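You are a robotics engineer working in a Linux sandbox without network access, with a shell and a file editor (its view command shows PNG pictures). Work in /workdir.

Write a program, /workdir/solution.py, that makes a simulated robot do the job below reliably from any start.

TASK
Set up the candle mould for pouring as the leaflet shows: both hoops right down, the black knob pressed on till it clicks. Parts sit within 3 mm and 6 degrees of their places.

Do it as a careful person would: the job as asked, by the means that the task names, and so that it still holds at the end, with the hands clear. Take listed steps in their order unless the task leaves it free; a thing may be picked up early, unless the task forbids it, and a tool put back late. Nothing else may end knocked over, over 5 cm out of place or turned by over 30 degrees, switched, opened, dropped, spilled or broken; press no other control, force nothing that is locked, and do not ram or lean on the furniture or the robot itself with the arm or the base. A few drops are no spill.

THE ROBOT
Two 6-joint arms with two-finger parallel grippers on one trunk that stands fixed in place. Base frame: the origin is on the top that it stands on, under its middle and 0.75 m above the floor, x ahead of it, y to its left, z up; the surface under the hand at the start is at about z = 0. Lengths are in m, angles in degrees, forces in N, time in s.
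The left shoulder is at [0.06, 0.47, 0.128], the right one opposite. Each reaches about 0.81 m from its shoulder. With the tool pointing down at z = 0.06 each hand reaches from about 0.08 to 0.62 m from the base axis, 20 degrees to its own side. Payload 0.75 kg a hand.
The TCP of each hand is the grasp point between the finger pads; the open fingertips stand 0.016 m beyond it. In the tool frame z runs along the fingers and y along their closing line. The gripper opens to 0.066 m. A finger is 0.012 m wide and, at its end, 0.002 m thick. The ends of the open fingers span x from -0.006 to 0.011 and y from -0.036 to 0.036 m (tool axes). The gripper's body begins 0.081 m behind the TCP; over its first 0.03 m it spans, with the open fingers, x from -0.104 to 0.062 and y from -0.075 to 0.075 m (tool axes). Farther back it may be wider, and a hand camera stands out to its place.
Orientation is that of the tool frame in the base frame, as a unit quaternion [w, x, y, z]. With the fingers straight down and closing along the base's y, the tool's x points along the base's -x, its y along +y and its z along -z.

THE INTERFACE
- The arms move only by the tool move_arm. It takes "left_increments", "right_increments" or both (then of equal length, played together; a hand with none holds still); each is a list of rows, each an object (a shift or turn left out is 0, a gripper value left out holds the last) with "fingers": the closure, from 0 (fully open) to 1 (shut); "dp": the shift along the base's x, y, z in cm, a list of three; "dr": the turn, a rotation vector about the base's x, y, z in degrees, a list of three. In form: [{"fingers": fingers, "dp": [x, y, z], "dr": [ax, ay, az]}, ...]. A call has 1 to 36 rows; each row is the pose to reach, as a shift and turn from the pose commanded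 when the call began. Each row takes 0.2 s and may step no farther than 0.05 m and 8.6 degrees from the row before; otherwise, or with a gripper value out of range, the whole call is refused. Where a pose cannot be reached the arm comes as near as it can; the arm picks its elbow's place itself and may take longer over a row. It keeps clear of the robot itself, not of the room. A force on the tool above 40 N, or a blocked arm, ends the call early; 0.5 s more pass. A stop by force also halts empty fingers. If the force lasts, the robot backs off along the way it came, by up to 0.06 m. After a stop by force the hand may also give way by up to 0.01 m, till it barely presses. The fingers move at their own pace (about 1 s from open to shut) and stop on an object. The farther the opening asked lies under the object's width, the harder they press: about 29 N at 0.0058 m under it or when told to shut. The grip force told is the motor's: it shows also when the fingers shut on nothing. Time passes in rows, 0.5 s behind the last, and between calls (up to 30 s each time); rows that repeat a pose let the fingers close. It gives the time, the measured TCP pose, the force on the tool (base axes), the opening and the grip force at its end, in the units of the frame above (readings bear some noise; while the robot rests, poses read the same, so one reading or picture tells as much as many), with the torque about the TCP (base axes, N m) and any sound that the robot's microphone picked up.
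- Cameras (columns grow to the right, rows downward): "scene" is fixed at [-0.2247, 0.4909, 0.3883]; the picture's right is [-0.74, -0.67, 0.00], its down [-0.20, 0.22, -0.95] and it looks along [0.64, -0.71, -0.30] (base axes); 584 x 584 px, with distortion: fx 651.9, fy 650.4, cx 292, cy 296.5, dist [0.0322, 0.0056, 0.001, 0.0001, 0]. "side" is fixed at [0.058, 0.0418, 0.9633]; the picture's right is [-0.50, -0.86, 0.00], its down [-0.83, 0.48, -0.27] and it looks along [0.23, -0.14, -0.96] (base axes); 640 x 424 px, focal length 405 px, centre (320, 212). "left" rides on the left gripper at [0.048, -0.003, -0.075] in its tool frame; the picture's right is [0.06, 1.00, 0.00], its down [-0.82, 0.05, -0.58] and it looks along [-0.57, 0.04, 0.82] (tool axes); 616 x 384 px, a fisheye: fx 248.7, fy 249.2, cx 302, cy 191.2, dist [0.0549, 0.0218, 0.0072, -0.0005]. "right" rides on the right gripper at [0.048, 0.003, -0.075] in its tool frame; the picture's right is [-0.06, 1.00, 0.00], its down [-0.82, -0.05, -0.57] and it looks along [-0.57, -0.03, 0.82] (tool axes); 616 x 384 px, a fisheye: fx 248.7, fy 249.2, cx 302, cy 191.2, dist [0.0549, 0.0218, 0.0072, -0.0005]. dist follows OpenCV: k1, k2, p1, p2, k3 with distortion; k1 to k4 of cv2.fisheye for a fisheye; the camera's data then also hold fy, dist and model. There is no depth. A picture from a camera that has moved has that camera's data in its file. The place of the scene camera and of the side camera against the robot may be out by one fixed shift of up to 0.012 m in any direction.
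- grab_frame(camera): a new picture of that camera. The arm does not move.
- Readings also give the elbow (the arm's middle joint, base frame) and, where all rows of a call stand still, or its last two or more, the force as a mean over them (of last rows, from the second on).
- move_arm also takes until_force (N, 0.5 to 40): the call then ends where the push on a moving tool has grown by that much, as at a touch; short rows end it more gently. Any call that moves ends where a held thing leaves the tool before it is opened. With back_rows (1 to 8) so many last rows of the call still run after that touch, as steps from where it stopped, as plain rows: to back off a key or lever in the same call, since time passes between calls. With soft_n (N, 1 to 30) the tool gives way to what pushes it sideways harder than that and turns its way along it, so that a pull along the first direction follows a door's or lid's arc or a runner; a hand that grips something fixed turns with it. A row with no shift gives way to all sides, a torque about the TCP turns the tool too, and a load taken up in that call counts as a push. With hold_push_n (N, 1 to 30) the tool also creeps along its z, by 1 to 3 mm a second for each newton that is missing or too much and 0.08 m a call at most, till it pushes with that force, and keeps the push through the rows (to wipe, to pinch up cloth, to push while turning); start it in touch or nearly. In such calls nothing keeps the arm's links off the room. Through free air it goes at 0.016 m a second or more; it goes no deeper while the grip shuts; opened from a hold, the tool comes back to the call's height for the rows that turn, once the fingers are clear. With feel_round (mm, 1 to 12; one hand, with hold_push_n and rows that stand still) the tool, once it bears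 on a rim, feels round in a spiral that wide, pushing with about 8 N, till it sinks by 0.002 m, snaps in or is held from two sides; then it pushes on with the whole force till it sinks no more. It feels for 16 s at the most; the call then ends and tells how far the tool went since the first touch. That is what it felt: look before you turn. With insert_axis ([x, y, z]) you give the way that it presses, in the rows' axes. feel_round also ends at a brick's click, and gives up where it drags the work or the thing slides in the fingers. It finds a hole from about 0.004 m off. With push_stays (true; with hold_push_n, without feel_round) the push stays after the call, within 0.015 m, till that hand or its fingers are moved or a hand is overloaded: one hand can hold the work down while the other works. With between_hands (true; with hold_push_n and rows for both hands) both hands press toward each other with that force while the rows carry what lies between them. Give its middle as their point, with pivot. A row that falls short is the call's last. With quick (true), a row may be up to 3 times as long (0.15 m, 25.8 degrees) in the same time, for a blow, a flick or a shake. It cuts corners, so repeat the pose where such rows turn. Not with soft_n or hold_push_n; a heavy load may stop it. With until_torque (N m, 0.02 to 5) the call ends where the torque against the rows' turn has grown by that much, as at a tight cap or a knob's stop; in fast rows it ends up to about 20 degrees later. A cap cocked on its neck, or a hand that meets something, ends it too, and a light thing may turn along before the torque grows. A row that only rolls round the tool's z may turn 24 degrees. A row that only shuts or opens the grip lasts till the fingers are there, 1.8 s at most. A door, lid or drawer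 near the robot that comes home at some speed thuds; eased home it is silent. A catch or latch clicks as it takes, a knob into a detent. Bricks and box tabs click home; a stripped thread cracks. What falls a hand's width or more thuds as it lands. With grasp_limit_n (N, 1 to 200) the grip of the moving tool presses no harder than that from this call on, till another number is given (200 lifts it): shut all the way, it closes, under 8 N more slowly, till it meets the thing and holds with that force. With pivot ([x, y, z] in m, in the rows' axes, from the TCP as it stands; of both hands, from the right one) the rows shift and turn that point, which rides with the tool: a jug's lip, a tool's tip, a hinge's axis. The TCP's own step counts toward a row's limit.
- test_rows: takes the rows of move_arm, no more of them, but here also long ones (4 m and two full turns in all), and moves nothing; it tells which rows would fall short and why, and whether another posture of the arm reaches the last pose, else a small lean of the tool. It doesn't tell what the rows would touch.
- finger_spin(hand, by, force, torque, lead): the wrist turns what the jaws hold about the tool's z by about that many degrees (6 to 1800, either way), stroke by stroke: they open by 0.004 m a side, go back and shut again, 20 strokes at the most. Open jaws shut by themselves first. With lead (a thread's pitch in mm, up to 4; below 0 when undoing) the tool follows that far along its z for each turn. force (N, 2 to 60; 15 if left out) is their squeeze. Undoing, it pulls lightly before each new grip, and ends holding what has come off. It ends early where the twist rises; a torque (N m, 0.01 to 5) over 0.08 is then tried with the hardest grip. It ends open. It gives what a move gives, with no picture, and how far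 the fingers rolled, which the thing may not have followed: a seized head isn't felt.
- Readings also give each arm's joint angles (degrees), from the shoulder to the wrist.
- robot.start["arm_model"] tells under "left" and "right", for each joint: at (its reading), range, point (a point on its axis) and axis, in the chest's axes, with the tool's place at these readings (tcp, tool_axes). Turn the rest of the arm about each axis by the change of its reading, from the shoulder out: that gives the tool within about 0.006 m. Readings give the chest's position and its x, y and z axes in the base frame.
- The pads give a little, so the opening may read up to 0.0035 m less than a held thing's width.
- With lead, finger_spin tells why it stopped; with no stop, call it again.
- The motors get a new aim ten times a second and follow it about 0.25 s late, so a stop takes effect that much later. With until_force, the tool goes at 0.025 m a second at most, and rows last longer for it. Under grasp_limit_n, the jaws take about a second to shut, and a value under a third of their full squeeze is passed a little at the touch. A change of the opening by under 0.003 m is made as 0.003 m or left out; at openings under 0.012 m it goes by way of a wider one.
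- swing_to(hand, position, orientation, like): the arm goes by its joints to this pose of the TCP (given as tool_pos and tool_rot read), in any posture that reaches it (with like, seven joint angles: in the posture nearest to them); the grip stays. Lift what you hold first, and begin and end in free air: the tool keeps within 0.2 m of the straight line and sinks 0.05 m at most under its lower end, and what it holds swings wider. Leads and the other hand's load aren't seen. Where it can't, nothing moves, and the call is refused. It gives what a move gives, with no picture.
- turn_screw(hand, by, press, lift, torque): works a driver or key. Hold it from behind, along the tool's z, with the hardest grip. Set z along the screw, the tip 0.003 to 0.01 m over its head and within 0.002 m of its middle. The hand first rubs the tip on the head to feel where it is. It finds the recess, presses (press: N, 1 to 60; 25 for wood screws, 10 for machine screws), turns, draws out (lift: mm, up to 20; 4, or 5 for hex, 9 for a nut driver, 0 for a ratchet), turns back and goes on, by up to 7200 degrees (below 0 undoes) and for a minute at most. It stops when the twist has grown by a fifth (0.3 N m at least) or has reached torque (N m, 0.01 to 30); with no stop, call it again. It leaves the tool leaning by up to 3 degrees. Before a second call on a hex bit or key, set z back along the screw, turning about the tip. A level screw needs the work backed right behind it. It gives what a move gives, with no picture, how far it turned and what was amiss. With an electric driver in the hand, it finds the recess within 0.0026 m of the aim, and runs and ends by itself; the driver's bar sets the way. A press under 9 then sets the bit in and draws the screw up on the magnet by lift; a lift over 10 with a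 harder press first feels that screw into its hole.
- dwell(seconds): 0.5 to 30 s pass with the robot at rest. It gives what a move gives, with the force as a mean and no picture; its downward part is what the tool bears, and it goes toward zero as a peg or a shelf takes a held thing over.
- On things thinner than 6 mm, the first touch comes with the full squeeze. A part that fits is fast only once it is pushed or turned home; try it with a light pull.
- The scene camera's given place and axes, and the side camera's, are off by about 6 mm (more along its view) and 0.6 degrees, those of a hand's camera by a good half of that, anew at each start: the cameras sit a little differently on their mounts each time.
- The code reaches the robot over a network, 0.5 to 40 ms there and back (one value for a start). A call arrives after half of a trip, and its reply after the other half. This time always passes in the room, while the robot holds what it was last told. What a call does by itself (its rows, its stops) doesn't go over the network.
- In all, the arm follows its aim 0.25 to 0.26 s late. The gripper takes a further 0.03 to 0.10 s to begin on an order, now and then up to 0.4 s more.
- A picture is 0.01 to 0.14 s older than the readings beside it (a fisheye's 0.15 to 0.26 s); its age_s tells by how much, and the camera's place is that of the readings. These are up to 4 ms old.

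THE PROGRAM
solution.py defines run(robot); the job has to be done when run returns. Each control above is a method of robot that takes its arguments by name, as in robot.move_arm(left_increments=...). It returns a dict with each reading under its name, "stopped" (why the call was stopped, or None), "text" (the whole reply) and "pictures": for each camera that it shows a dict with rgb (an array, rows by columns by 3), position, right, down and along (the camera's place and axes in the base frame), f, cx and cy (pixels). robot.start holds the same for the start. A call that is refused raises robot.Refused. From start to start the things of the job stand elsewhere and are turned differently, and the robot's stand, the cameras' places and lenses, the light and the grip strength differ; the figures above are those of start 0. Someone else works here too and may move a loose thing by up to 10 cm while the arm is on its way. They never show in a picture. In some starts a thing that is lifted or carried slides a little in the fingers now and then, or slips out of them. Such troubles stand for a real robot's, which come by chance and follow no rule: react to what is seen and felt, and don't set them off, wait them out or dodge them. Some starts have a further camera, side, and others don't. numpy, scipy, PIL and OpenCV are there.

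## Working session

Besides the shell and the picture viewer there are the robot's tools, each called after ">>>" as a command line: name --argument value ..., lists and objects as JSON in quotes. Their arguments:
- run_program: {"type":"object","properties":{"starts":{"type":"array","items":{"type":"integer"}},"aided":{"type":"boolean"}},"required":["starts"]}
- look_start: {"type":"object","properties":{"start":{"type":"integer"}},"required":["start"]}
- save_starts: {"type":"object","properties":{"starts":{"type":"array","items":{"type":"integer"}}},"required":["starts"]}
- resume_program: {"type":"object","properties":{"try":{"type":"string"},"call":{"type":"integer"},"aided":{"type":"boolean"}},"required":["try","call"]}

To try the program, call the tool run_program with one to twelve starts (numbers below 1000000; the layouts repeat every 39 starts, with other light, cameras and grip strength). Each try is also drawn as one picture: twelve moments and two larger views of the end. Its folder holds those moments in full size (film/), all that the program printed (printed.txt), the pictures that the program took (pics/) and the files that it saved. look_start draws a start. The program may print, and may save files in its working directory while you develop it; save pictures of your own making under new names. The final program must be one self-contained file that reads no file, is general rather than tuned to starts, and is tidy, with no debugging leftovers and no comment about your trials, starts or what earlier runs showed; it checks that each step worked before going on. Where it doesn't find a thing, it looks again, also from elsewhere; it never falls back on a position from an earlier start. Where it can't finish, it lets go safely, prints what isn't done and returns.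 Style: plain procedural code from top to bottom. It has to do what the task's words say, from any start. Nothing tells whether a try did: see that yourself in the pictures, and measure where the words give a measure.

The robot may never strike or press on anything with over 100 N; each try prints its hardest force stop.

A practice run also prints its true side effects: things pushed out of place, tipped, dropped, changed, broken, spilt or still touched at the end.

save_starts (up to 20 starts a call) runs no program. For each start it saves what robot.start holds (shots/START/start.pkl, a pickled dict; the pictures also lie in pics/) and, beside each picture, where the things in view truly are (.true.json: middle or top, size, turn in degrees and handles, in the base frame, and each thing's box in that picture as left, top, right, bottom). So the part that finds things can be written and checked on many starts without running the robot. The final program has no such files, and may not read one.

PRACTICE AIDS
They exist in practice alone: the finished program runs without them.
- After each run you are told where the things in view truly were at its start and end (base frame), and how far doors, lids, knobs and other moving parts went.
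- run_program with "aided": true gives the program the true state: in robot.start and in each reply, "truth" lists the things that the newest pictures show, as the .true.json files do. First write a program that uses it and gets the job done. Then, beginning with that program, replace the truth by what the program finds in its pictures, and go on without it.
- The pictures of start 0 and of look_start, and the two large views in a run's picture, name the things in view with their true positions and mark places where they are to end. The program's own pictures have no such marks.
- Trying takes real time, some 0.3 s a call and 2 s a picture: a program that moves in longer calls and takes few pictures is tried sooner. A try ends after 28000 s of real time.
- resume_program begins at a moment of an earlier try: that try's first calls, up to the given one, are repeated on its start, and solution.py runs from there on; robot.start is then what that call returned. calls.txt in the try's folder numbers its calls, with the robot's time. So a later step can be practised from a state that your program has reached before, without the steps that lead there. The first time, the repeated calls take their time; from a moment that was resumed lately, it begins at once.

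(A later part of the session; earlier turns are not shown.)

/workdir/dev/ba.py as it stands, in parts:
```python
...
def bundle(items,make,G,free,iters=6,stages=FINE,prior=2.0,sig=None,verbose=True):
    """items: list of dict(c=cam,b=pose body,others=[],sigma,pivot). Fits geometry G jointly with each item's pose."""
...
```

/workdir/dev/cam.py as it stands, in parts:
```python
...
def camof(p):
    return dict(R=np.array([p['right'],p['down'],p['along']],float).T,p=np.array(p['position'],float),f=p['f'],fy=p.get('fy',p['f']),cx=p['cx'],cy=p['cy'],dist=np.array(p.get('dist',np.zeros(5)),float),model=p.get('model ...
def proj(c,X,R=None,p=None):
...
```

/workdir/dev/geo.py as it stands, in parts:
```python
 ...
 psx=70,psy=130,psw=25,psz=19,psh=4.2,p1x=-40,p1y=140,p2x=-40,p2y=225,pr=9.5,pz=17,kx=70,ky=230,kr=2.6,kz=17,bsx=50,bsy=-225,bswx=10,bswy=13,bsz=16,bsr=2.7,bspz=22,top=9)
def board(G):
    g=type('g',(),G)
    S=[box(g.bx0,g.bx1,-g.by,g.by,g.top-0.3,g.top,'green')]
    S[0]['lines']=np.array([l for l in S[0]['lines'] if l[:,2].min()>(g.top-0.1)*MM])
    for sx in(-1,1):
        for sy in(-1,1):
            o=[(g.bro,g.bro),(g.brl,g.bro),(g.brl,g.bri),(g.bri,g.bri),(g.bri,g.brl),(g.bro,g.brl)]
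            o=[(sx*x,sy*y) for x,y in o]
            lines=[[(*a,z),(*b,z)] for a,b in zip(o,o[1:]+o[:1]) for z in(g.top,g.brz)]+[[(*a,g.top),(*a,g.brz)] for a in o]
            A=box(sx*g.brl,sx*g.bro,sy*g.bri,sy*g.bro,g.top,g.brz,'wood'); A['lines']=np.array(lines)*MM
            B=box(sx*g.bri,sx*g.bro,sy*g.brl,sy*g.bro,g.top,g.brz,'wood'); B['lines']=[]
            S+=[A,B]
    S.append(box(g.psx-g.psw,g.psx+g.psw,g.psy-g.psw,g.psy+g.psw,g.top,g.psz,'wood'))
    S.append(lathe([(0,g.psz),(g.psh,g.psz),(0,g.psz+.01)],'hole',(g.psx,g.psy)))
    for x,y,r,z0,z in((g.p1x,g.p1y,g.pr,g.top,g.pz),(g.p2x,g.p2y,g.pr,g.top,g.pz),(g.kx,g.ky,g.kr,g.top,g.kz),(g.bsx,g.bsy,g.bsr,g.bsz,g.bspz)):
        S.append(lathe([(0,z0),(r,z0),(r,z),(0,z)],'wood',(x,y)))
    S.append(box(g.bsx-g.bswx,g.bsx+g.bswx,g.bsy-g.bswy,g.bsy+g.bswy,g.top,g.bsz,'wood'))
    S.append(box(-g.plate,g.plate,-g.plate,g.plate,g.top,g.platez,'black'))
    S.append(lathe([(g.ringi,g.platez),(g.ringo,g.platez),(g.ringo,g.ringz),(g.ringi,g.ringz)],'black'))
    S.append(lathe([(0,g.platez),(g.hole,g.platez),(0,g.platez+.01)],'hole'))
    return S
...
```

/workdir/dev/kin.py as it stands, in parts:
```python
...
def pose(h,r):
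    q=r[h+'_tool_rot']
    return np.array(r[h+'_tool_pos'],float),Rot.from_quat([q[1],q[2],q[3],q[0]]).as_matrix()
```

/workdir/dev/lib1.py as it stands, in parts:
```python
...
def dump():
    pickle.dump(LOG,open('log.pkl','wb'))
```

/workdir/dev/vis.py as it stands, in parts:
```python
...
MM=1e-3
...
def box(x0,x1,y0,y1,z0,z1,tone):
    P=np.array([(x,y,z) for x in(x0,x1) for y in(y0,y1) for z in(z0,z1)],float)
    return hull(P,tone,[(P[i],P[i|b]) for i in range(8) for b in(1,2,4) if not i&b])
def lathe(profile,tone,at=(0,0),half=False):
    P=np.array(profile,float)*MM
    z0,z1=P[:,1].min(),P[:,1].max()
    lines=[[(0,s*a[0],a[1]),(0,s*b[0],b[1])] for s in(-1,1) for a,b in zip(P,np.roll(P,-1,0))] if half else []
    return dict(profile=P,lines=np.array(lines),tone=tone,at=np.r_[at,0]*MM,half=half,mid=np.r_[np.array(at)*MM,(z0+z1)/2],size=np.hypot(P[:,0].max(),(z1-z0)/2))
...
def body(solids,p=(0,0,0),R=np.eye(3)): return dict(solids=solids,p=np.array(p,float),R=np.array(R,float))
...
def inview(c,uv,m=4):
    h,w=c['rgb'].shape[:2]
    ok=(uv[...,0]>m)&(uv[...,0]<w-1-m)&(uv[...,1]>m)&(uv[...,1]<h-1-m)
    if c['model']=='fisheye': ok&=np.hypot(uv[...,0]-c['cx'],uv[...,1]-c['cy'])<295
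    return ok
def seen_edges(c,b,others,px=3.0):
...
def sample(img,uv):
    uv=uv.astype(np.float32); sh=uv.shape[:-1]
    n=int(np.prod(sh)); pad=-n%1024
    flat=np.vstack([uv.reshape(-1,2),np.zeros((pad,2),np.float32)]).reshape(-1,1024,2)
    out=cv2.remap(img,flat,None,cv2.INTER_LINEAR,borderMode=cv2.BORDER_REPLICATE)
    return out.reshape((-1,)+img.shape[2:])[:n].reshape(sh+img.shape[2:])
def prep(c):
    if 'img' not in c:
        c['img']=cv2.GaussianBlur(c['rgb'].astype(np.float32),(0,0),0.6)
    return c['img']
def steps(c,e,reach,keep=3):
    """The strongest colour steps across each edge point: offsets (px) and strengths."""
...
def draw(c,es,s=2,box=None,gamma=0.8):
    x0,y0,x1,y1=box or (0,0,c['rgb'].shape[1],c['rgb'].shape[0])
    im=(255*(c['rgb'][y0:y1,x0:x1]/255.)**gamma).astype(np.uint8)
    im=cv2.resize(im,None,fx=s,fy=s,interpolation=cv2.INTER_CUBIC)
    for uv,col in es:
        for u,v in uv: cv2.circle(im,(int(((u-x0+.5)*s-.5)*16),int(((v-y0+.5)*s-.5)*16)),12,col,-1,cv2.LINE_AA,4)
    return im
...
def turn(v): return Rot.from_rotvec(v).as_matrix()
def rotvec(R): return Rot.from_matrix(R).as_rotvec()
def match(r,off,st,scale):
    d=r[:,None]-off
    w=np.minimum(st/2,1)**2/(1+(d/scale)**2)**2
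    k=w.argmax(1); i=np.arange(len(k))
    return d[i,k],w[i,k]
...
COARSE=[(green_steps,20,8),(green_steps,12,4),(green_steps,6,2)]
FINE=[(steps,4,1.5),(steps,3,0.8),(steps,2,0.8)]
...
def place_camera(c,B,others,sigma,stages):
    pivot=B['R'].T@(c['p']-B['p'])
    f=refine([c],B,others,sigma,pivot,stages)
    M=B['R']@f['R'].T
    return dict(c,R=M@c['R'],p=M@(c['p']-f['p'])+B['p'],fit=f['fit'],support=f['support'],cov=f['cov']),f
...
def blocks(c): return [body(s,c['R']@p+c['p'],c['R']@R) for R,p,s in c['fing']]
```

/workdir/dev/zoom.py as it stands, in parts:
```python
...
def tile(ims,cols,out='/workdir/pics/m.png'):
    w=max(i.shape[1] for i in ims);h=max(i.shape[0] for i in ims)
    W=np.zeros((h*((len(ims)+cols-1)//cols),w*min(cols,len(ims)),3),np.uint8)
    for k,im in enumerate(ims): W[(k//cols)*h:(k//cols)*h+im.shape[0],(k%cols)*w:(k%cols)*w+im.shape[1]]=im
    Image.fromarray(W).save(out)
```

View /workdir/pics/m.png

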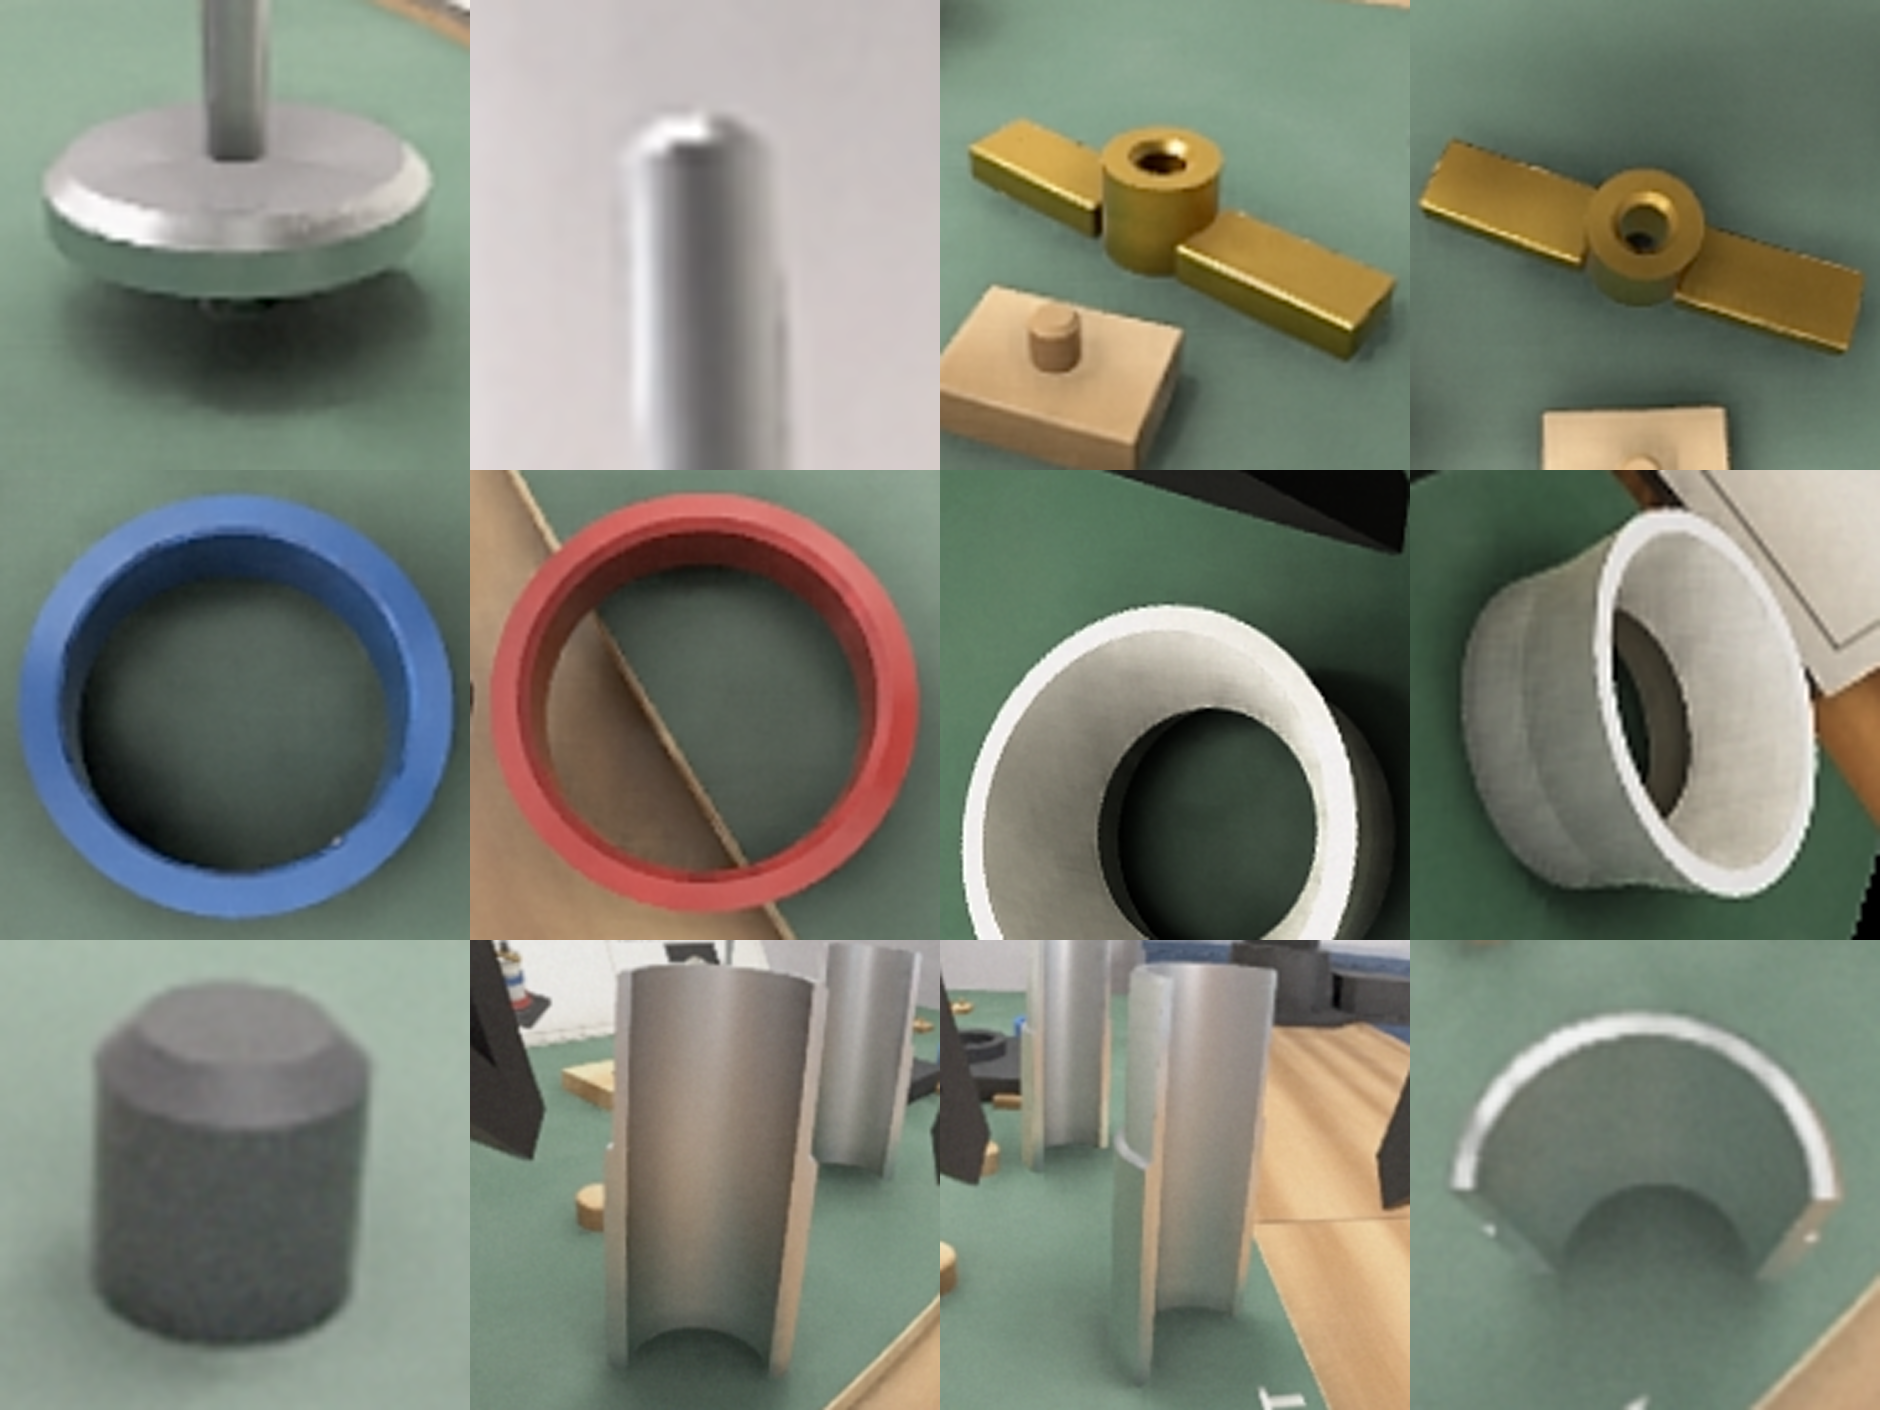

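```bash
cd /workdir && python3 - <<'E'
import re
s=open('dev/geo.py').read()
s=s.replace(s[s.index('G=dict'):s.index('def board')],"""G=dict(bx0=-148.5,bx1=188.5,by=378.5,plate=52,platez=25,ringo=31,ringi=23.6,ringc=25,ringcz=33,ringz=35,hole=4.1,bri=53,bro=61,brl=33,brz=15,
 psx=70,psy=130,psw=24,psz=21,psh=4.1,p1x=-40,p1y=138,p2x=-40,p2y=223,pr=8.8,pz=18.8,kx=70,ky=230,kr=2.5,kz=15,bsx=50,bsy=-225,bswx=9,bswy=12,bsz=16,bsr=2.8,bspz=22,top=9.4)
""")
s=s.replace("(g.ringo,g.ringz),(g.ringi,g.ringz)]","(g.ringo,g.ringz),(g.ringc,g.ringz),(g.ringi,g.ringcz)]")
s+='''
PG={'pin':dict(sr=3.5,d0=10,dr=17.5,d1=14,dc=15.5,d2=16,r=3,t0=154,tr=1.5),
'half':dict(ri=18,ro=23,s0=60,s1=62,ru=21,t0=98.5,rt=20),
'red':dict(ro=28.5,ri=23.5,rc=25,c=1.5,h=16),'blue':dict(ro=26.5,ri=21.5,rc=23,c=1.5,h=16),
'collar':dict(rb=26,k=12,rt=29,ri=26,rn=18,zn=12,rs=21.5,zs=10,h=28),
'bar':dict(hr=8,h=14,ri=3.6,rc=5,c=1.5,a0=7,a1=33,w=6,z0=0,z1=5),
'knob':dict(r=10,c=17,rt=7,h=21)}
def maker(name):
    def make(P):
        g=type('g',(),P)
        if name=='pin': return [lathe([(0,0),(g.sr,0),(g.sr,g.d0),(g.dr,g.d0),(g.dr,g.d1),(g.dc,g.d2),(g.r,g.d2),(g.r,g.t0),(g.tr,156),(0,156)],'steel')]
        if name=='half': return [lathe([(g.ri,0),(g.ro,0),(g.ro,g.s0),(g.ru,g.s1),(g.ru,g.t0),(g.rt,100),(g.ri,100)],'steel',half=True)]
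        if name in('red','blue'): return [lathe([(g.rc,0),(g.ro,0),(g.ro,g.h),(g.rc,g.h),(g.ri,g.h-g.c),(g.ri,g.c)],name)]
        if name=='collar': return [lathe([(g.rs+1.5,0),(g.rb,0),(g.rb,g.k),(g.rt,g.h),(g.ri,g.h),(g.rn,g.zn),(g.rn,g.zs),(g.rs,g.zs),(g.rs,1.5)],'white')]
        if name=='bar': return [lathe([(g.rc,0),(g.hr,0),(g.hr,g.h),(g.rc,g.h),(g.ri,g.h-g.c),(g.ri,g.c)],'brass')]+[box(s*g.a0,s*g.a1,-g.w,g.w,g.z0,g.z1,'brass') for s in(-1,1)]
        if name=='knob': return [lathe([(0,0),(g.r,0),(g.r,g.c),(g.rt,g.h),(0,g.h)],'black')]
    return make
'''
open('dev/geo.py','w').write(s)
E
cat > dev/t4.py <<'E'
import sys,pickle,time; sys.path.insert(0,'/workdir/dev')
from ba import *; from zoom import tile
np.set_printoptions(precision=2,suppress=True,linewidth=200)
V=pickle.load(open('dev/V.pkl','rb'))
B=body(board(G),(0.365,-0.115,0))
items=[]
for c in V:
    c['block']=blocks(c)
    if c['support']>200 and c['run']!='005_start4' and not c['tag'].startswith('hy'): items.append(dict(cams=[c],b=B,others=[],sigma=[.05]*3+[.02]*3,pivot=c['p']-B['p']))
G2=bundle(items,board,G,['top','ringi','ringc','ringcz','bx0','bx1','by','pz','pr','kr','ringz','bsy','platez'],iters=8,stages=[(steps,5,2),(steps,3,1)],prior=1,verbose=False)
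W=[]
for c in V:
    c.pop('block'); 
    if c['n'] if 'n' in c else c['support']>50:
        c,f=place_camera(c,B,blocks(c),[.05]*3+[.02]*3,COARSE[1:]+FINE); c['block']=blocks(c); c['n']=f['n']; W.append(c)
pickle.dump(W,open('dev/W.pkl','wb'))
print([(c['tag'],round(c['fit'],2)) for c in W if c['run']=='006_start0'])
E
python3 dev/t4.py
cat > dev/t5.py <<'E'
import sys,pickle,time; sys.path.insert(0,'/workdir/dev')
from ba import *; from zoom import tile
np.set_printoptions(precision=2,suppress=True,linewidth=200)
W=pickle.load(open('dev/W.pkl','rb'))
B=body(board(G),(0.365,-0.115,0))
T={'pin':(.486,-.127,5),'half':(.254,.129,-46),'red':(.222,-.214,0),'blue':(.319,-.229,0),'collar':(.499,-.246,0),'bar':(.448,-.342,-111),'knob':(.396,.182,0)}
ims=[]
for n,(x,y,a) in T.items():
    R=rz(np.radians(a)); p=np.array([x,y,.009])-(R[:,0]*.0115 if n=='half' else 0)
    b=body(maker(n)(PG[n]),p,R)
    cams=[c for c in W if c['run']!='005_start4' and not c['tag'].startswith('hy') and c['support']>130 and (n!='collar' or c['run']!='004_start0')]
    cams=sorted(cams,key=lambda c:np.linalg.norm(c['p']-p)+(len(seen_edges(c,b,c['block'])['uv'])<60))[:9]
    I=dict(cams=cams,b=b,others=[B],sigma=[1e-4,1e-4,.05,.002,.002,1e-5],pivot=[0,0,0])
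    print(n); P=bundle([I],maker(n),PG[n],list(PG[n]),iters=10,stages=[(steps,5,2),(steps,3,1)],prior=1.5,verbose=False)
    print('   ',(I['b']['p']-p)*1e3,np.degrees(rotvec(I['b']['R'])),I['b']['fit'])
    for c,e,_,_ in I['b']['data'][:2]:
        u,v=(e['uv'].min(0)+e['uv'].max(0))/2; w=int(np.ptp(e['uv'],axis=0).max()/2+6)
        u=int(min(max(u,w),616-w)); v=int(min(max(v,w),384-w))
        ims.append(draw(c,[(e['uv'],(255,0,255))],380/(2*w),(u-w,v-w,u+w,v+w),1.0)[::-1,::-1])
tile(ims,5)
E
python3 dev/t5.py
```

```text
top=9.59(0.05) ringi=23.94(0.04) ringc=24.94(0.03) ringcz=33.09(0.08) bx0=-148.51(0.06) bx1=189.08(0.10) by=378.98(0.11) pz=18.73(0.12) pr=8.74(0.04) kr=2.27(0.08) ringz=35.05(0.05) bsy=-225.22(0.11) platez=25.02(0.04)
[('pin', np.float64(0.68)), ('pin', np.float64(0.7)), ('bar', np.float64(0.67)), ('base', np.float64(0.66)), ('base', np.float64(0.75)), ('blue', np.float64(0.66)), ('red', np.float64(0.73)), ('half', np.float64(0.35)), ('half', np.float64(0.32)), ('half', np.float64(0.66)), ('knob', np.float64(0.69)), ('stand', np.float64(0.63))]
pin
sr=3.55(0.41) d0=9.81(0.09) dr=17.26(0.07) d1=13.75(0.09) dc=15.45(0.07) d2=16.07(0.07) r=2.89(0.03) t0=154.63(0.26) tr=1.42(0.28)
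    [ 0.21 -0.02 -0.  ] [-0.  0.  5.] 0.6371950311041318
half
ri=17.88(0.04) ro=22.65(0.06) s0=62.07(0.25) s1=62.01(0.56) ru=20.45(0.06) t0=99.07(0.31) rt=20.13(0.07)
    [ 0.36 -0.12  0.  ] [  0.    -0.   -46.67] 0.5426101974710053
red
ro=28.32(0.03) ri=23.32(0.03) rc=24.67(0.04) c=1.88(0.10) h=16.59(0.08)
    [0.32 0.03 0.  ] [-0. -0. -0.] 0.7182545214153926
blue
ro=26.52(0.03) ri=21.52(0.04) rc=21.51(0.04) c=0.66(0.08) h=16.05(0.07)
    [-0.1  -0.11 -0.  ] [-0.  0.  0.] 0.7797191343429811
collar
rb=26.00(0.11) k=12.37(0.24) rt=28.92(0.06) ri=25.32(0.06) rn=17.94(0.16) zn=12.15(0.23) rs=21.59(0.31) zs=12.11(0.23) h=28.23(0.06)
    [ 0.05 -0.03  0.  ] [ 0. -0.  0.] 0.6663022496955762
bar
hr=7.95(0.06) h=14.27(0.11) ri=3.37(0.11) rc=4.45(0.09) c=1.49(0.24) a0=7.42(0.13) a1=32.83(0.08) w=6.04(0.05) z0=0.00(1.50) z1=5.82(0.10)
    [-0.11 -0.05 -0.  ] [  -0.     -0.   -110.91] 0.7559337040129693
knob
r=9.82(0.06) c=18.38(0.15) rt=6.87(0.10) h=21.46(0.13)
    [-0.43  0.05  0.  ] [-0.  0. -0.] 0.7134562709257887
```

View /workdir/pics/m.png

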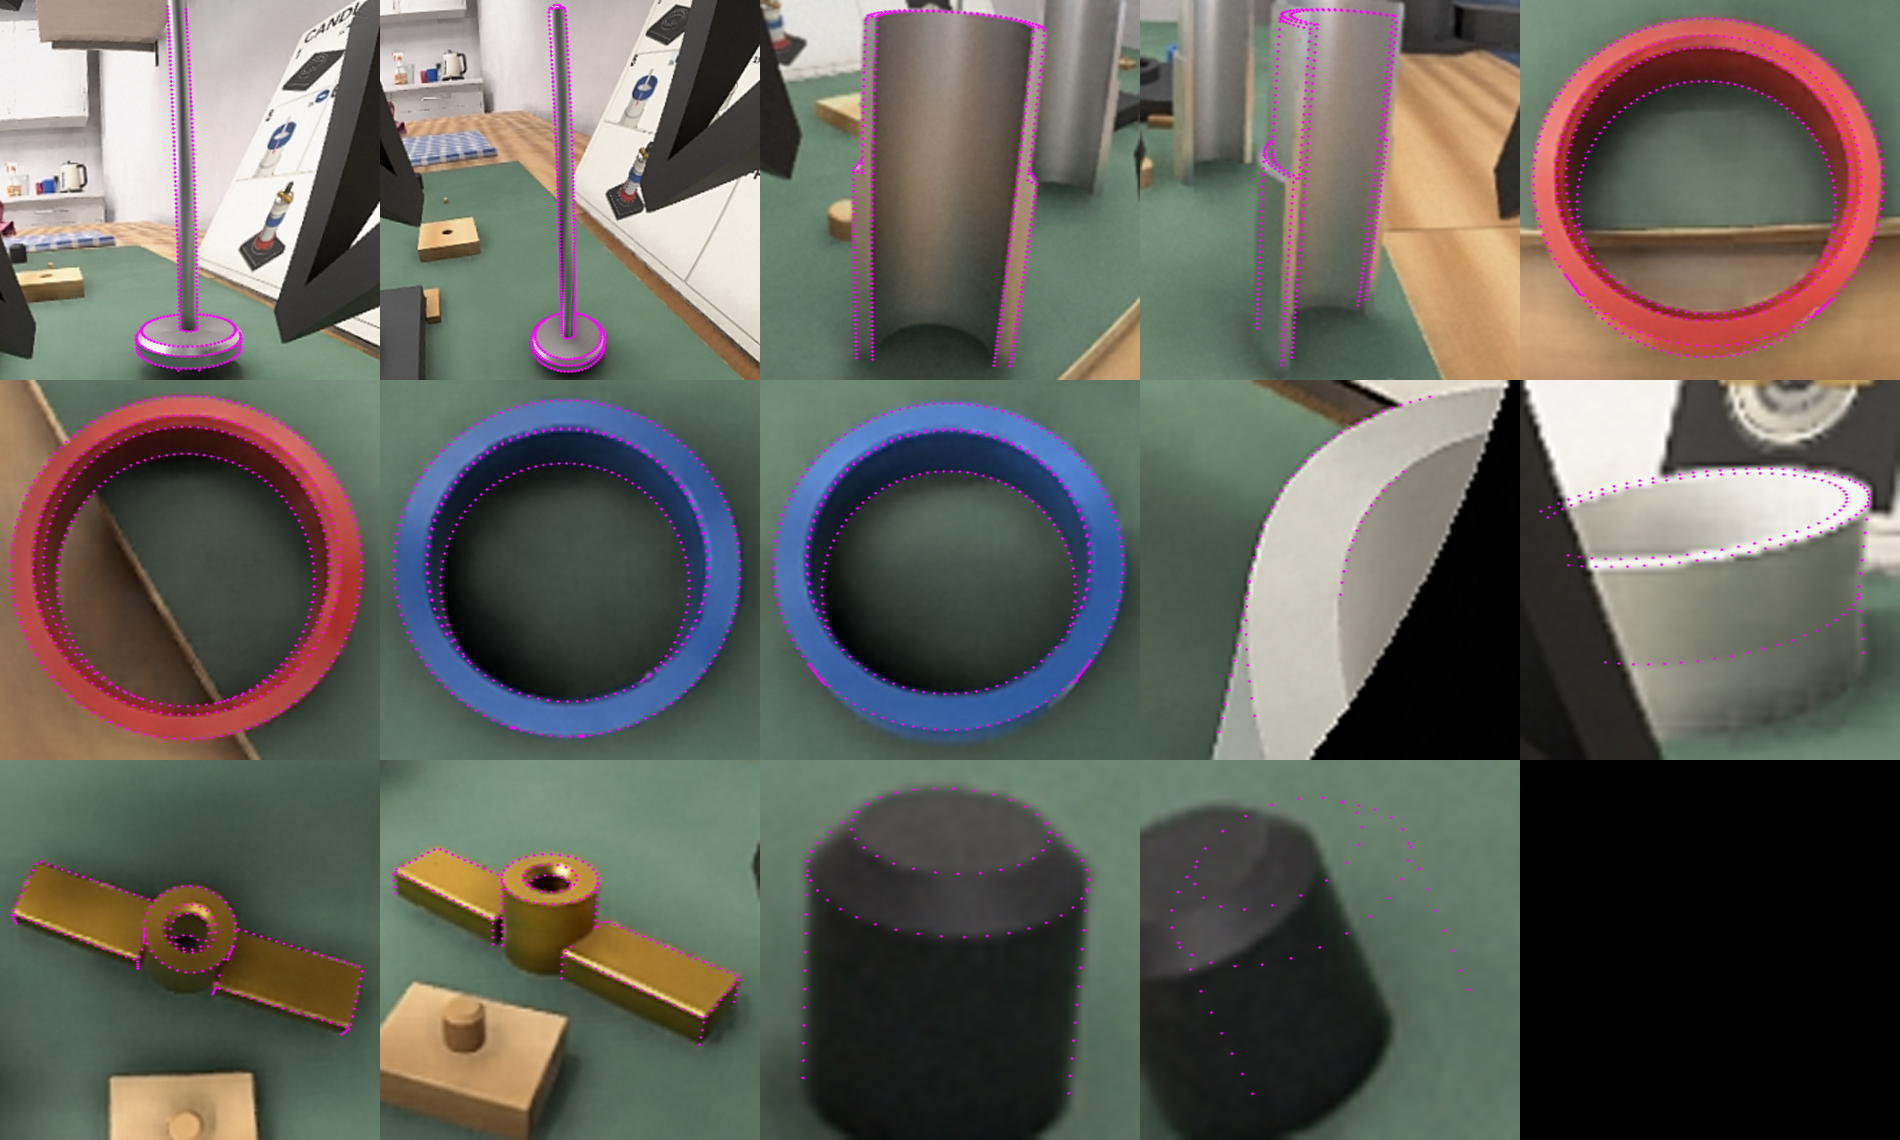

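```bash
cd /workdir && cat > dev/t6.py <<'E'
import sys,pickle,time; sys.path.insert(0,'/workdir/dev')
from geo import *; from zoom import tile
from scipy.optimize import least_squares
np.set_printoptions(precision=2,suppress=True,linewidth=200)
P0=np.array([[11.3,0,10.2],[2,0,10.2],[-20,7.5,-60],[11.3,2,10.2],[25.2,18.8,-45.8],[12.8,6.8,-48.6],[18,7.2,-54],[28.7,9,-51.3],[28.7,18,-51.3],[15,8.5,-61],[-2,8.5,-61],[4.8,1.9,-7.7],[-15.1,7.8,-61.1]],float)
LN=[(0,1),(1,2),(3,4),(5,6),(7,8),(9,10),(11,12)]
RANGE={(9,10):0.03,(5,6):0.03,(11,12):0.03}
def pts(P,op):
    X=[];T=[]
    for s in(-1,1):
        for a,b in LN:
            if op<RANGE.get((a,b),-1) or (op<.01 and (a,b)==(0,1)): continue
            A=P[a]*[1,s,1]+[0,s*op*500,0];B=P[b]*[1,s,1]+[0,s*op*500,0]
            n=int(np.linalg.norm(P0[a]-P0[b])/1.2); t=np.linspace(.08,.92,n)
            X.append(A+np.outer(t,B-A)); T.append(np.tile(B-A,(n,1)))
    return np.vstack(X)*MM,np.vstack(T)
NOM={}
views=[]
for h in('left','right'):
    M=[]
    for i in range(39):
        s=pickle.load(open(f'shots/{i}/start.pkl','rb')); c=camof(s['pictures'][h]); p,R=pose(h,s)
        M.append(np.r_[rotvec(R.T@c['R']),R.T@(c['p']-p)]); views.append((c,h,s[h+'_opening'],i+(39 if h=='right' else 0)))
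    NOM[h]=np.mean(M,0); print(h,NOM[h][3:]*1e3,np.degrees(NOM[h][:3]))
L=pickle.load(open('runs/006_start0/log.pkl','rb'))
for t,r in L:
    if t=='fing':
        for k in range(3): views.append((camof(r['pictures']['right']),'right',r['state']['right_opening'],39))
def uvof(c,h,d,X): return proj(c,X,turn(d[:3])@turn(NOM[h][:3]),NOM[h][3:]+d[3:])
def meas(c,h,d,P,op,reach):
    X,T=pts(P,op); uv=uvof(c,h,d,X); t=uvof(c,h,d,X+T*1e-6)-uv; t/=np.linalg.norm(t,axis=1,keepdims=True)
    e=dict(uv=uv,n=np.c_[-t[:,1],t[:,0]]); off,st=steps(c,e,reach); st[~inview(c,uv)]=0
    return e,off,st
D=np.zeros((78,6)); P=P0.copy(); sig=np.array([.006]*3+[.004]*3)
for k,(c,h,op,i) in enumerate(views[:78]):
    g=cv2.GaussianBlur(np.log(prep(c).max(2)+10),(0,0),1.5); X,T=pts(P,op); e,_,_=meas(c,h,D[i],P,op,2); best=-1
    for x in np.arange(-10,11,1.5):
        for y in np.arange(-9,10,1.5):
            for z in np.arange(-10,11,2):
                d=np.r_[0,0,0,x,y,z]*MM; uv=uvof(c,h,d,X); s=np.minimum(np.abs(sample(g,uv+2*e['n'])-sample(g,uv-2*e['n'])),.7)[inview(c,uv)].sum()
                if s>best: best=s; D[i]=d
for it,(reach,sc) in enumerate([(8,3)]*3+[(5,1.5)]*4+[(3,.8)]*5):
    N=P.size; H=np.zeros((N+468,N+468)); g=np.zeros(N+468); fits=[]
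    H[:N,:N]=np.eye(N)/2**2; g[:N]=(P-P0).ravel()/2**2*0.3
    H[N:,N:]=np.diag(np.tile(1/sig**2,78)); g[N:]=(D/sig**2).ravel()
    for c,h,op,i in views:
        e,off,st=meas(c,h,D[i],P,op,reach); r,w=match(np.zeros(len(off)),off,st,sc); fits.append(w.mean()); X=pts(P,op)[0]
        J=[((uvof(c,h,D[i],pts(P+1e-3*v.reshape(P.shape),op)[0])-e['uv'])*e['n']).sum(1)*1e3 for v in np.eye(N)]+[((uvof(c,h,D[i]+1e-6*v,X)-e['uv'])*e['n']).sum(1)*1e6 for v in np.eye(6)]
        J=np.array(J).T; ix=np.r_[np.arange(N),N+6*i+np.arange(6)]
        H[np.ix_(ix,ix)]+=J.T@(J*w[:,None]); g[ix]+=J.T@(w*r)
    x=-np.linalg.solve(H,g); P+=x[:N].reshape(P.shape); D+=x[N:].reshape(78,6)
    print(it,np.round([np.mean(fits),np.min(fits)],2),end=' ')
print(P); print(np.degrees(D[:,:3]).mean(0),np.degrees(D[:,:3]).std(0),D[:,3:].mean(0)*1e3,D[:,3:].std(0)*1e3, np.abs(D[:,3:]).max(0)*1e3); print(D[39]*[57,57,57,1e3,1e3,1e3],D[0]*[57,57,57,1e3,1e3,1e3])
print(np.round(fits,2)); print(np.corrcoef(D.T))
tile([draw(c,[(meas(c,h,D[i],P,op,2)[0]['uv'],(255,0,255))],1.5,(0,100,616,384),.6) for c,h,op,i in (views[3],views[int(np.argmin(fits))],views[84],views[90])],2)
E
python3 dev/t6.py
```

```text
left [ 48.19  -2.88 -74.23] [-28.07 -26.46  83.62]
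right [ 47.77   2.56 -75.21] [-26.87 -28.55  90.22]
0 [0.54 0.35] 1 [0.76 0.45] 2 [0.82 0.47] 3 [0.78 0.39] 4 [0.8 0.4] 5 [0.82 0.41] 6 [0.83 0.41] 7 [0.76 0.28] 8 [0.76 0.26] 9 [0.76 0.25] 10 [0.76 0.24] 11 [0.76 0.22] [[ 11.38  -0.23  14.45]
 [ -0.52  -0.18  14.68]
 [-26.5    7.01 -57.63]
 [ 10.42   2.77  10.35]
 [ 20.85  26.72 -43.12]
 [ 13.96   6.7  -47.52]
 [ 19.09   7.35 -52.97]
 [ 23.65   8.65 -42.92]
 [ 24.86  17.52 -43.56]
 [ 15.     7.73 -56.6 ]
 [ -1.99   7.19 -56.76]
 [  1.5    2.16  -6.48]
 [-17.87   7.5  -60.12]]
[-0.02 -0.   -0.07] [0.19 0.22 0.28] [ 0.42  0.6  -0.67] [2.9  2.22 3.27] [6.87 6.27 7.97]
[-0.22  0.13  0.14 -3.08  1.16  5.35] [-0.2  -0.14 -0.3  -0.42 -0.61 -0.88]
[0.77 0.79 0.39 0.86 0.73 0.78 0.77 0.79 0.73 0.75 0.78 0.74 0.77 0.81 0.8  0.77 0.81 0.82 0.79 0.38 0.81 0.73 0.71 0.7  0.39 0.73 0.66 0.78 0.81 0.76 0.75 0.83 0.78 0.8  0.83 0.83 0.82 0.72 0.81
 0.79 0.72 0.84 0.83 0.86 0.26 0.81 0.8  0.82 0.84 0.84 0.89 0.84 0.83 0.83 0.87 0.85 0.81 0.88 0.85 0.87 0.81 0.77 0.86 0.84 0.87 0.76 0.81 0.81 0.89 0.78 0.84 0.79 0.76 0.85 0.79 0.84 0.85 0.87
 0.85 0.85 0.85 0.82 0.82 0.82 0.83 0.83 0.83 0.73 0.73 0.73 0.22 0.22 0.22]
[[ 1.   -0.12  0.26 -0.15 -0.07  0.09]
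 [-0.12  1.   -0.17  0.09 -0.12 -0.27]
 [ 0.26 -0.17  1.    0.07  0.05  0.14]
 [-0.15  0.09  0.07  1.    0.02 -0.45]
 [-0.07 -0.12  0.05  0.02  1.    0.02]
 [ 0.09 -0.27  0.14 -0.45  0.02  1.  ]]
```

View /workdir/pics/m.png

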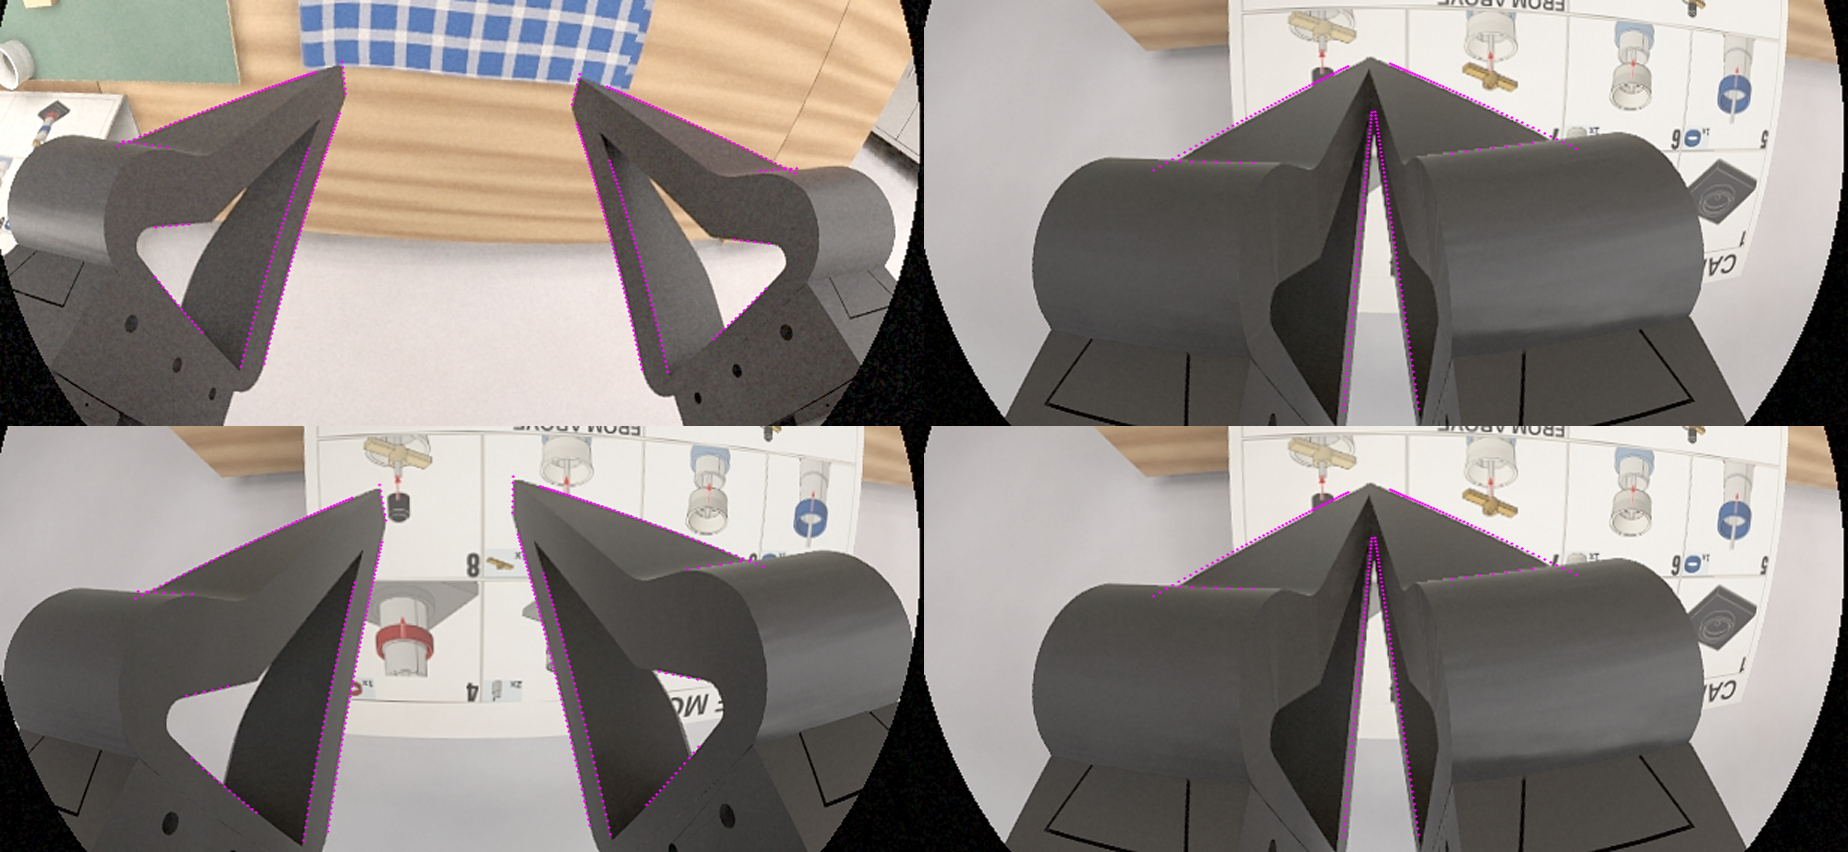

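```bash
cd /workdir && cat > dev/t7.py <<'E'
import sys,pickle,time; sys.path.insert(0,'/workdir/dev')
from geo import *
from scipy.optimize import least_squares
np.set_printoptions(precision=2,suppress=True,linewidth=200)
W=pickle.load(open('dev/W.pkl','rb'))
NOM={'left':(turn(np.radians([-28.07,-26.46,83.62])),np.array([48.19,-2.88,-74.23])*MM),'right':(turn(np.radians([-26.87,-28.55,90.22])),np.array([47.77,2.56,-75.21])*MM)}
def grav(h,q):
    p,R,J,e,w=fk(h,q,True); S=SH[h]
    ms=[((S+e)/2,0.8,2),((e+w)/2,0.75,3),(w+R[:,2]*0.09,0.9,6)]
    pt=[S,S,e,w,w,w]
    return np.array([sum(np.cross(c-pt[i],[0,0,-9.81*m])@J[3:,i] for c,m,k in ms if i<k) for i in range(6)])
for st in('start0','start4'):
  for h in('right','left'):
    C=[c for c in W if c['run'].endswith(st) and c['h']==h and c['fit']>0.58 and c['n']>300]
    Q=[ik(h,c['p0']-c['R0']@NOM[h][0].T@NOM[h][1],c['R0']@NOM[h][0].T) for c in C]; T=[grav(h,q) for q in Q]
    def res(x,raw=False,gsig=1e-6):
        out=[]
        for c,q,t in zip(C,Q,T):
            p,R=fk(h,q+x[:6]+x[12:18]*t); Rc=R@turn(x[6:9])@NOM[h][0]; pc=p+R@(NOM[h][1]+x[9:12])+x[18:21]
            d=np.r_[rotvec(c['R']@Rc.T),c['p']-pc]
            out.append(d if raw else np.linalg.cholesky(np.linalg.inv(c['cov']+np.diag([.001]*3+[.0003]*3)**2)).T@d)
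        return np.array(out) if raw else np.r_[np.ravel(out),x/np.array([.03]*6+[.005]*3+[.003]*3+[gsig]*6+[.0005]*3)]
    for gs in(1e-6,.01):
        x=least_squares(res,np.zeros(21),kwargs=dict(gsig=gs),x_scale=1e-3).x; r=res(x,True)*([57.3]*3+[1e3]*3)
        print(st,h,len(C),'off',np.degrees(x[:6]),'mount',np.degrees(x[6:9]),x[9:12]*1e3,'flex',np.degrees(x[12:18]),x[18:]*1e3,'\n    rms',np.sqrt((r**2).mean(0)))
    if st=='start0' and h=='right':
        for c,a,q in zip(C,r,Q): print(c['tag'],a,np.degrees(q).round())
E
python3 dev/t7.py
```

```text
start0 right 38 off [ 0.94  0.14  0.01 -3.02  0.17  0.83] mount [-0.32  0.1   0.01] [-4.09  0.86  5.28] flex [ 0. -0. -0.  0. -0.  0.] [ 0.24  2.27 -0.28] 
    rms [0.11 0.12 0.04 0.61 0.51 0.38]
start0 right 38 off [ 0.95  0.32 -0.1  -3.01  0.16  0.84] mount [-0.32  0.1   0.02] [-4.02  0.83  5.33] flex [-0.   -0.02  0.02  0.24 -0.14  0.  ] [0.18 2.12 0.  ] 
    rms [0.09 0.11 0.04 0.61 0.5  0.36]
snap [ 0.05  0.    0.1  -0.51 -0.45  0.39] [ 42.   7. 114.  -0.  58.  42.]
snap [-0.01  0.03  0.02  0.45  0.34 -0.45] [ 57.  -1. 125.  -0.  56.  58.]
snap [ 0.02  0.1   0.   -0.43 -0.16  0.52] [49. 25. 83.  0. 72. 49.]
pin [-0.05 -0.08  0.02  0.02  0.6  -0.01] [ 24.  25. 103.  63.  39. -98.]
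pin [ 0.04  0.01  0.08 -0.14  0.5  -0.78] [ 24.  17.  98.  50.  47. -80.]
bar [-0.22 -0.2   0.02 -0.43  0.24  0.06] [ 17.   0. 134.   6.  16.  -8.]
base [ 0.05 -0.09 -0.03 -0.68 -0.13  0.23] [ 44.   4. 125.  32.  19. -43.]
base [-0.05 -0.03  0.02 -0.08  0.33  0.06] [49. 39. 63.  0. 94. -1.]
blue [-0.02 -0.12  0.03 -0.48  0.01 -0.56] [ 41.  16. 104.   3.  73.  10.]
red [-0.06  0.07  0.09  0.22  0.45 -0.19] [ 58.   8. 116.  -0.  70.  -2.]
snap [ 0.03  0.09 -0.01  0.22 -0.41  0.09] [49. 22. 61.  0. 97.  5.]
hy0 [ 0.01  0.1   0.02  0.2  -0.24  0.05] [49. 24. 59.  0. 98.  4.]
hy0 [ 0.04  0.08 -0.02  0.24 -0.    0.03] [49. 24. 60.  0. 97.  4.]
hy0 [ 0.02  0.08 -0.03  0.72 -0.27 -0.36] [50. 23. 62.  0. 96.  5.]
hy0 [ 0.02  0.09 -0.    0.48 -0.1   0.29] [50. 23. 61.  0. 97.  5.]
hy1 [ 0.07  0.08 -0.05  0.64 -0.63  0.49] [50. 24. 58.  0. 98.  5.]
hy1 [ 0.01  0.09  0.02  0.04  0.47 -0.1 ] [50. 24. 60.  0. 97.  5.]
hy1 [ 0.03  0.08 -0.01  0.41 -0.22  0.16] [49. 22. 62.  0. 96.  4.]
hy1 [ 0.04  0.09 -0.01  0.54  0.06  0.17] [49. 22. 61.  0. 97.  4.]
hy2 [ 0.06  0.08 -0.01  0.53 -0.09  0.22] [49. 23. 59.  0. 99.  4.]
hy2 [ 0.04  0.07 -0.02  0.28 -0.02  0.23] [49. 23. 60.  0. 97.  4.]
hy2 [ 0.02  0.06 -0.02  0.42 -0.05  0.22] [49. 23. 62.  0. 96.  4.]
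hy2 [ 0.01  0.08 -0.02  0.34 -0.16 -0.41] [49. 23. 61.  0. 97.  4.]
cal [-0.12 -0.07 -0.04 -0.41  0.53 -0.01] [33.  1. 94. -0. 86. 70.]
cal [-0.1   0.03 -0.03  0.27  0.41  0.24] [39. 16. 63.  0. 98. -2.]
cal [ 0.05  0.11 -0.08  0.02 -0.    0.59] [ 54.  18.  65.   9. 106.  51.]
cal [-0.01 -0.11  0.02 -0.71 -0.03 -0.08] [ 39. -16. 102.  -1. 100. -18.]
cal [ 0.09  0.28 -0.06  1.27 -0.15  0.7 ] [ 57.  34.  29.  -0. 122.  -6.]
cal [-0.06 -0.01 -0.01  0.55  0.3   0.04] [ 39.  10.  82.  -4.  97. -30.]
cal [ 0.06  0.05 -0.01  0.44 -0.46  0.72] [ 51.   6.  77. -10. 108. -51.]
cal [-0.04  0.08 -0.    1.48  0.09  0.08] [ 33.   8.  78.   5. 107.  23.]
cal [-0.36  0.   -0.04  0.26  2.01 -0.61] [28.  6. 79. -0. 96. 55.]
cal [-0.08  0.02 -0.01  0.17  0.19  0.09] [ 24.   9.  72.  12. 108.  58.]
cal [ 0.01  0.08 -0.06  0.1   0.34 -0.01] [ 39.   4.  81.  17. 111.  48.]
cal [-0.07  0.01  0.03  0.29  0.12  0.06] [ 36.   2.  94.  -3. 100. -12.]
cal [-0.2   0.34 -0.05  1.93  1.25 -0.71] [ 27.  13.  66.   5. 122.  14.]
cal [ 0.14  0.15 -0.03  0.61 -0.43 -0.09] [ 54.  32.  43.  -7. 112. -51.]
cal [ 0.12  0.14 -0.06  0.93 -0.74  0.01] [ 52.  13.  64.  -8. 110. -53.]
start0 left 21 off [-0.26  0.01  0.14  0.63 -1.02 -1.88] mount [-0.13 -0.11 -0.05] [-1.07  0.03 -0.09] flex [-0.  0. -0. -0.  0. -0.] [-2.21 -0.23  0.38] 
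    rms [0.07 0.1  0.06 0.53 0.28 0.45]
start0 left 21 off [-0.27 -0.34  0.5   0.63 -1.04 -1.89] mount [-0.14 -0.09 -0.05] [-1.2  -0.    0.16] flex [-0.    0.03 -0.05 -0.13  0.08  0.  ] [-1.81 -0.58  0.15] 
    rms [0.07 0.11 0.06 0.55 0.37 0.46]
start4 right 28 off [ 0.07  0.07  0.13  0.1  -0.66  0.4 ] mount [-0.17 -0.56  0.01] [-0.4  -0.35 -0.72] flex [ 0.  0. -0. -0. -0. -0.] [-0.74  0.66  0.23] 
    rms [0.07 0.1  0.05 0.58 0.36 0.29]
start4 right 28 off [ 0.08  0.03  0.34  0.11 -0.77  0.41] mount [-0.16 -0.58  0.01] [-0.34 -0.3  -1.58] flex [-0.    0.01 -0.03 -0.25 -0.3  -0.  ] [-0.65  0.55 -0.06] 
    rms [0.07 0.09 0.05 0.55 0.36 0.29]
start4 left 17 off [-1.   -0.12  0.41  2.21 -1.48 -5.95] mount [ 0.02 -0.49 -0.17] [0.24 1.08 2.84] flex [ 0.  0. -0. -0.  0. -0.] [-1.22 -0.16  0.43] 
    rms [0.07 0.11 0.08 0.81 0.27 0.4 ]
start4 left 17 off [-1.01 -0.54  0.47  2.22 -1.51 -5.97] mount [ 0.01 -0.47 -0.17] [0.09 1.05 2.95] flex [ 0.    0.04  0.03 -0.36  0.07  0.  ] [-0.83 -0.49  0.15] 
    rms [0.07 0.11 0.08 0.72 0.32 0.37]
```

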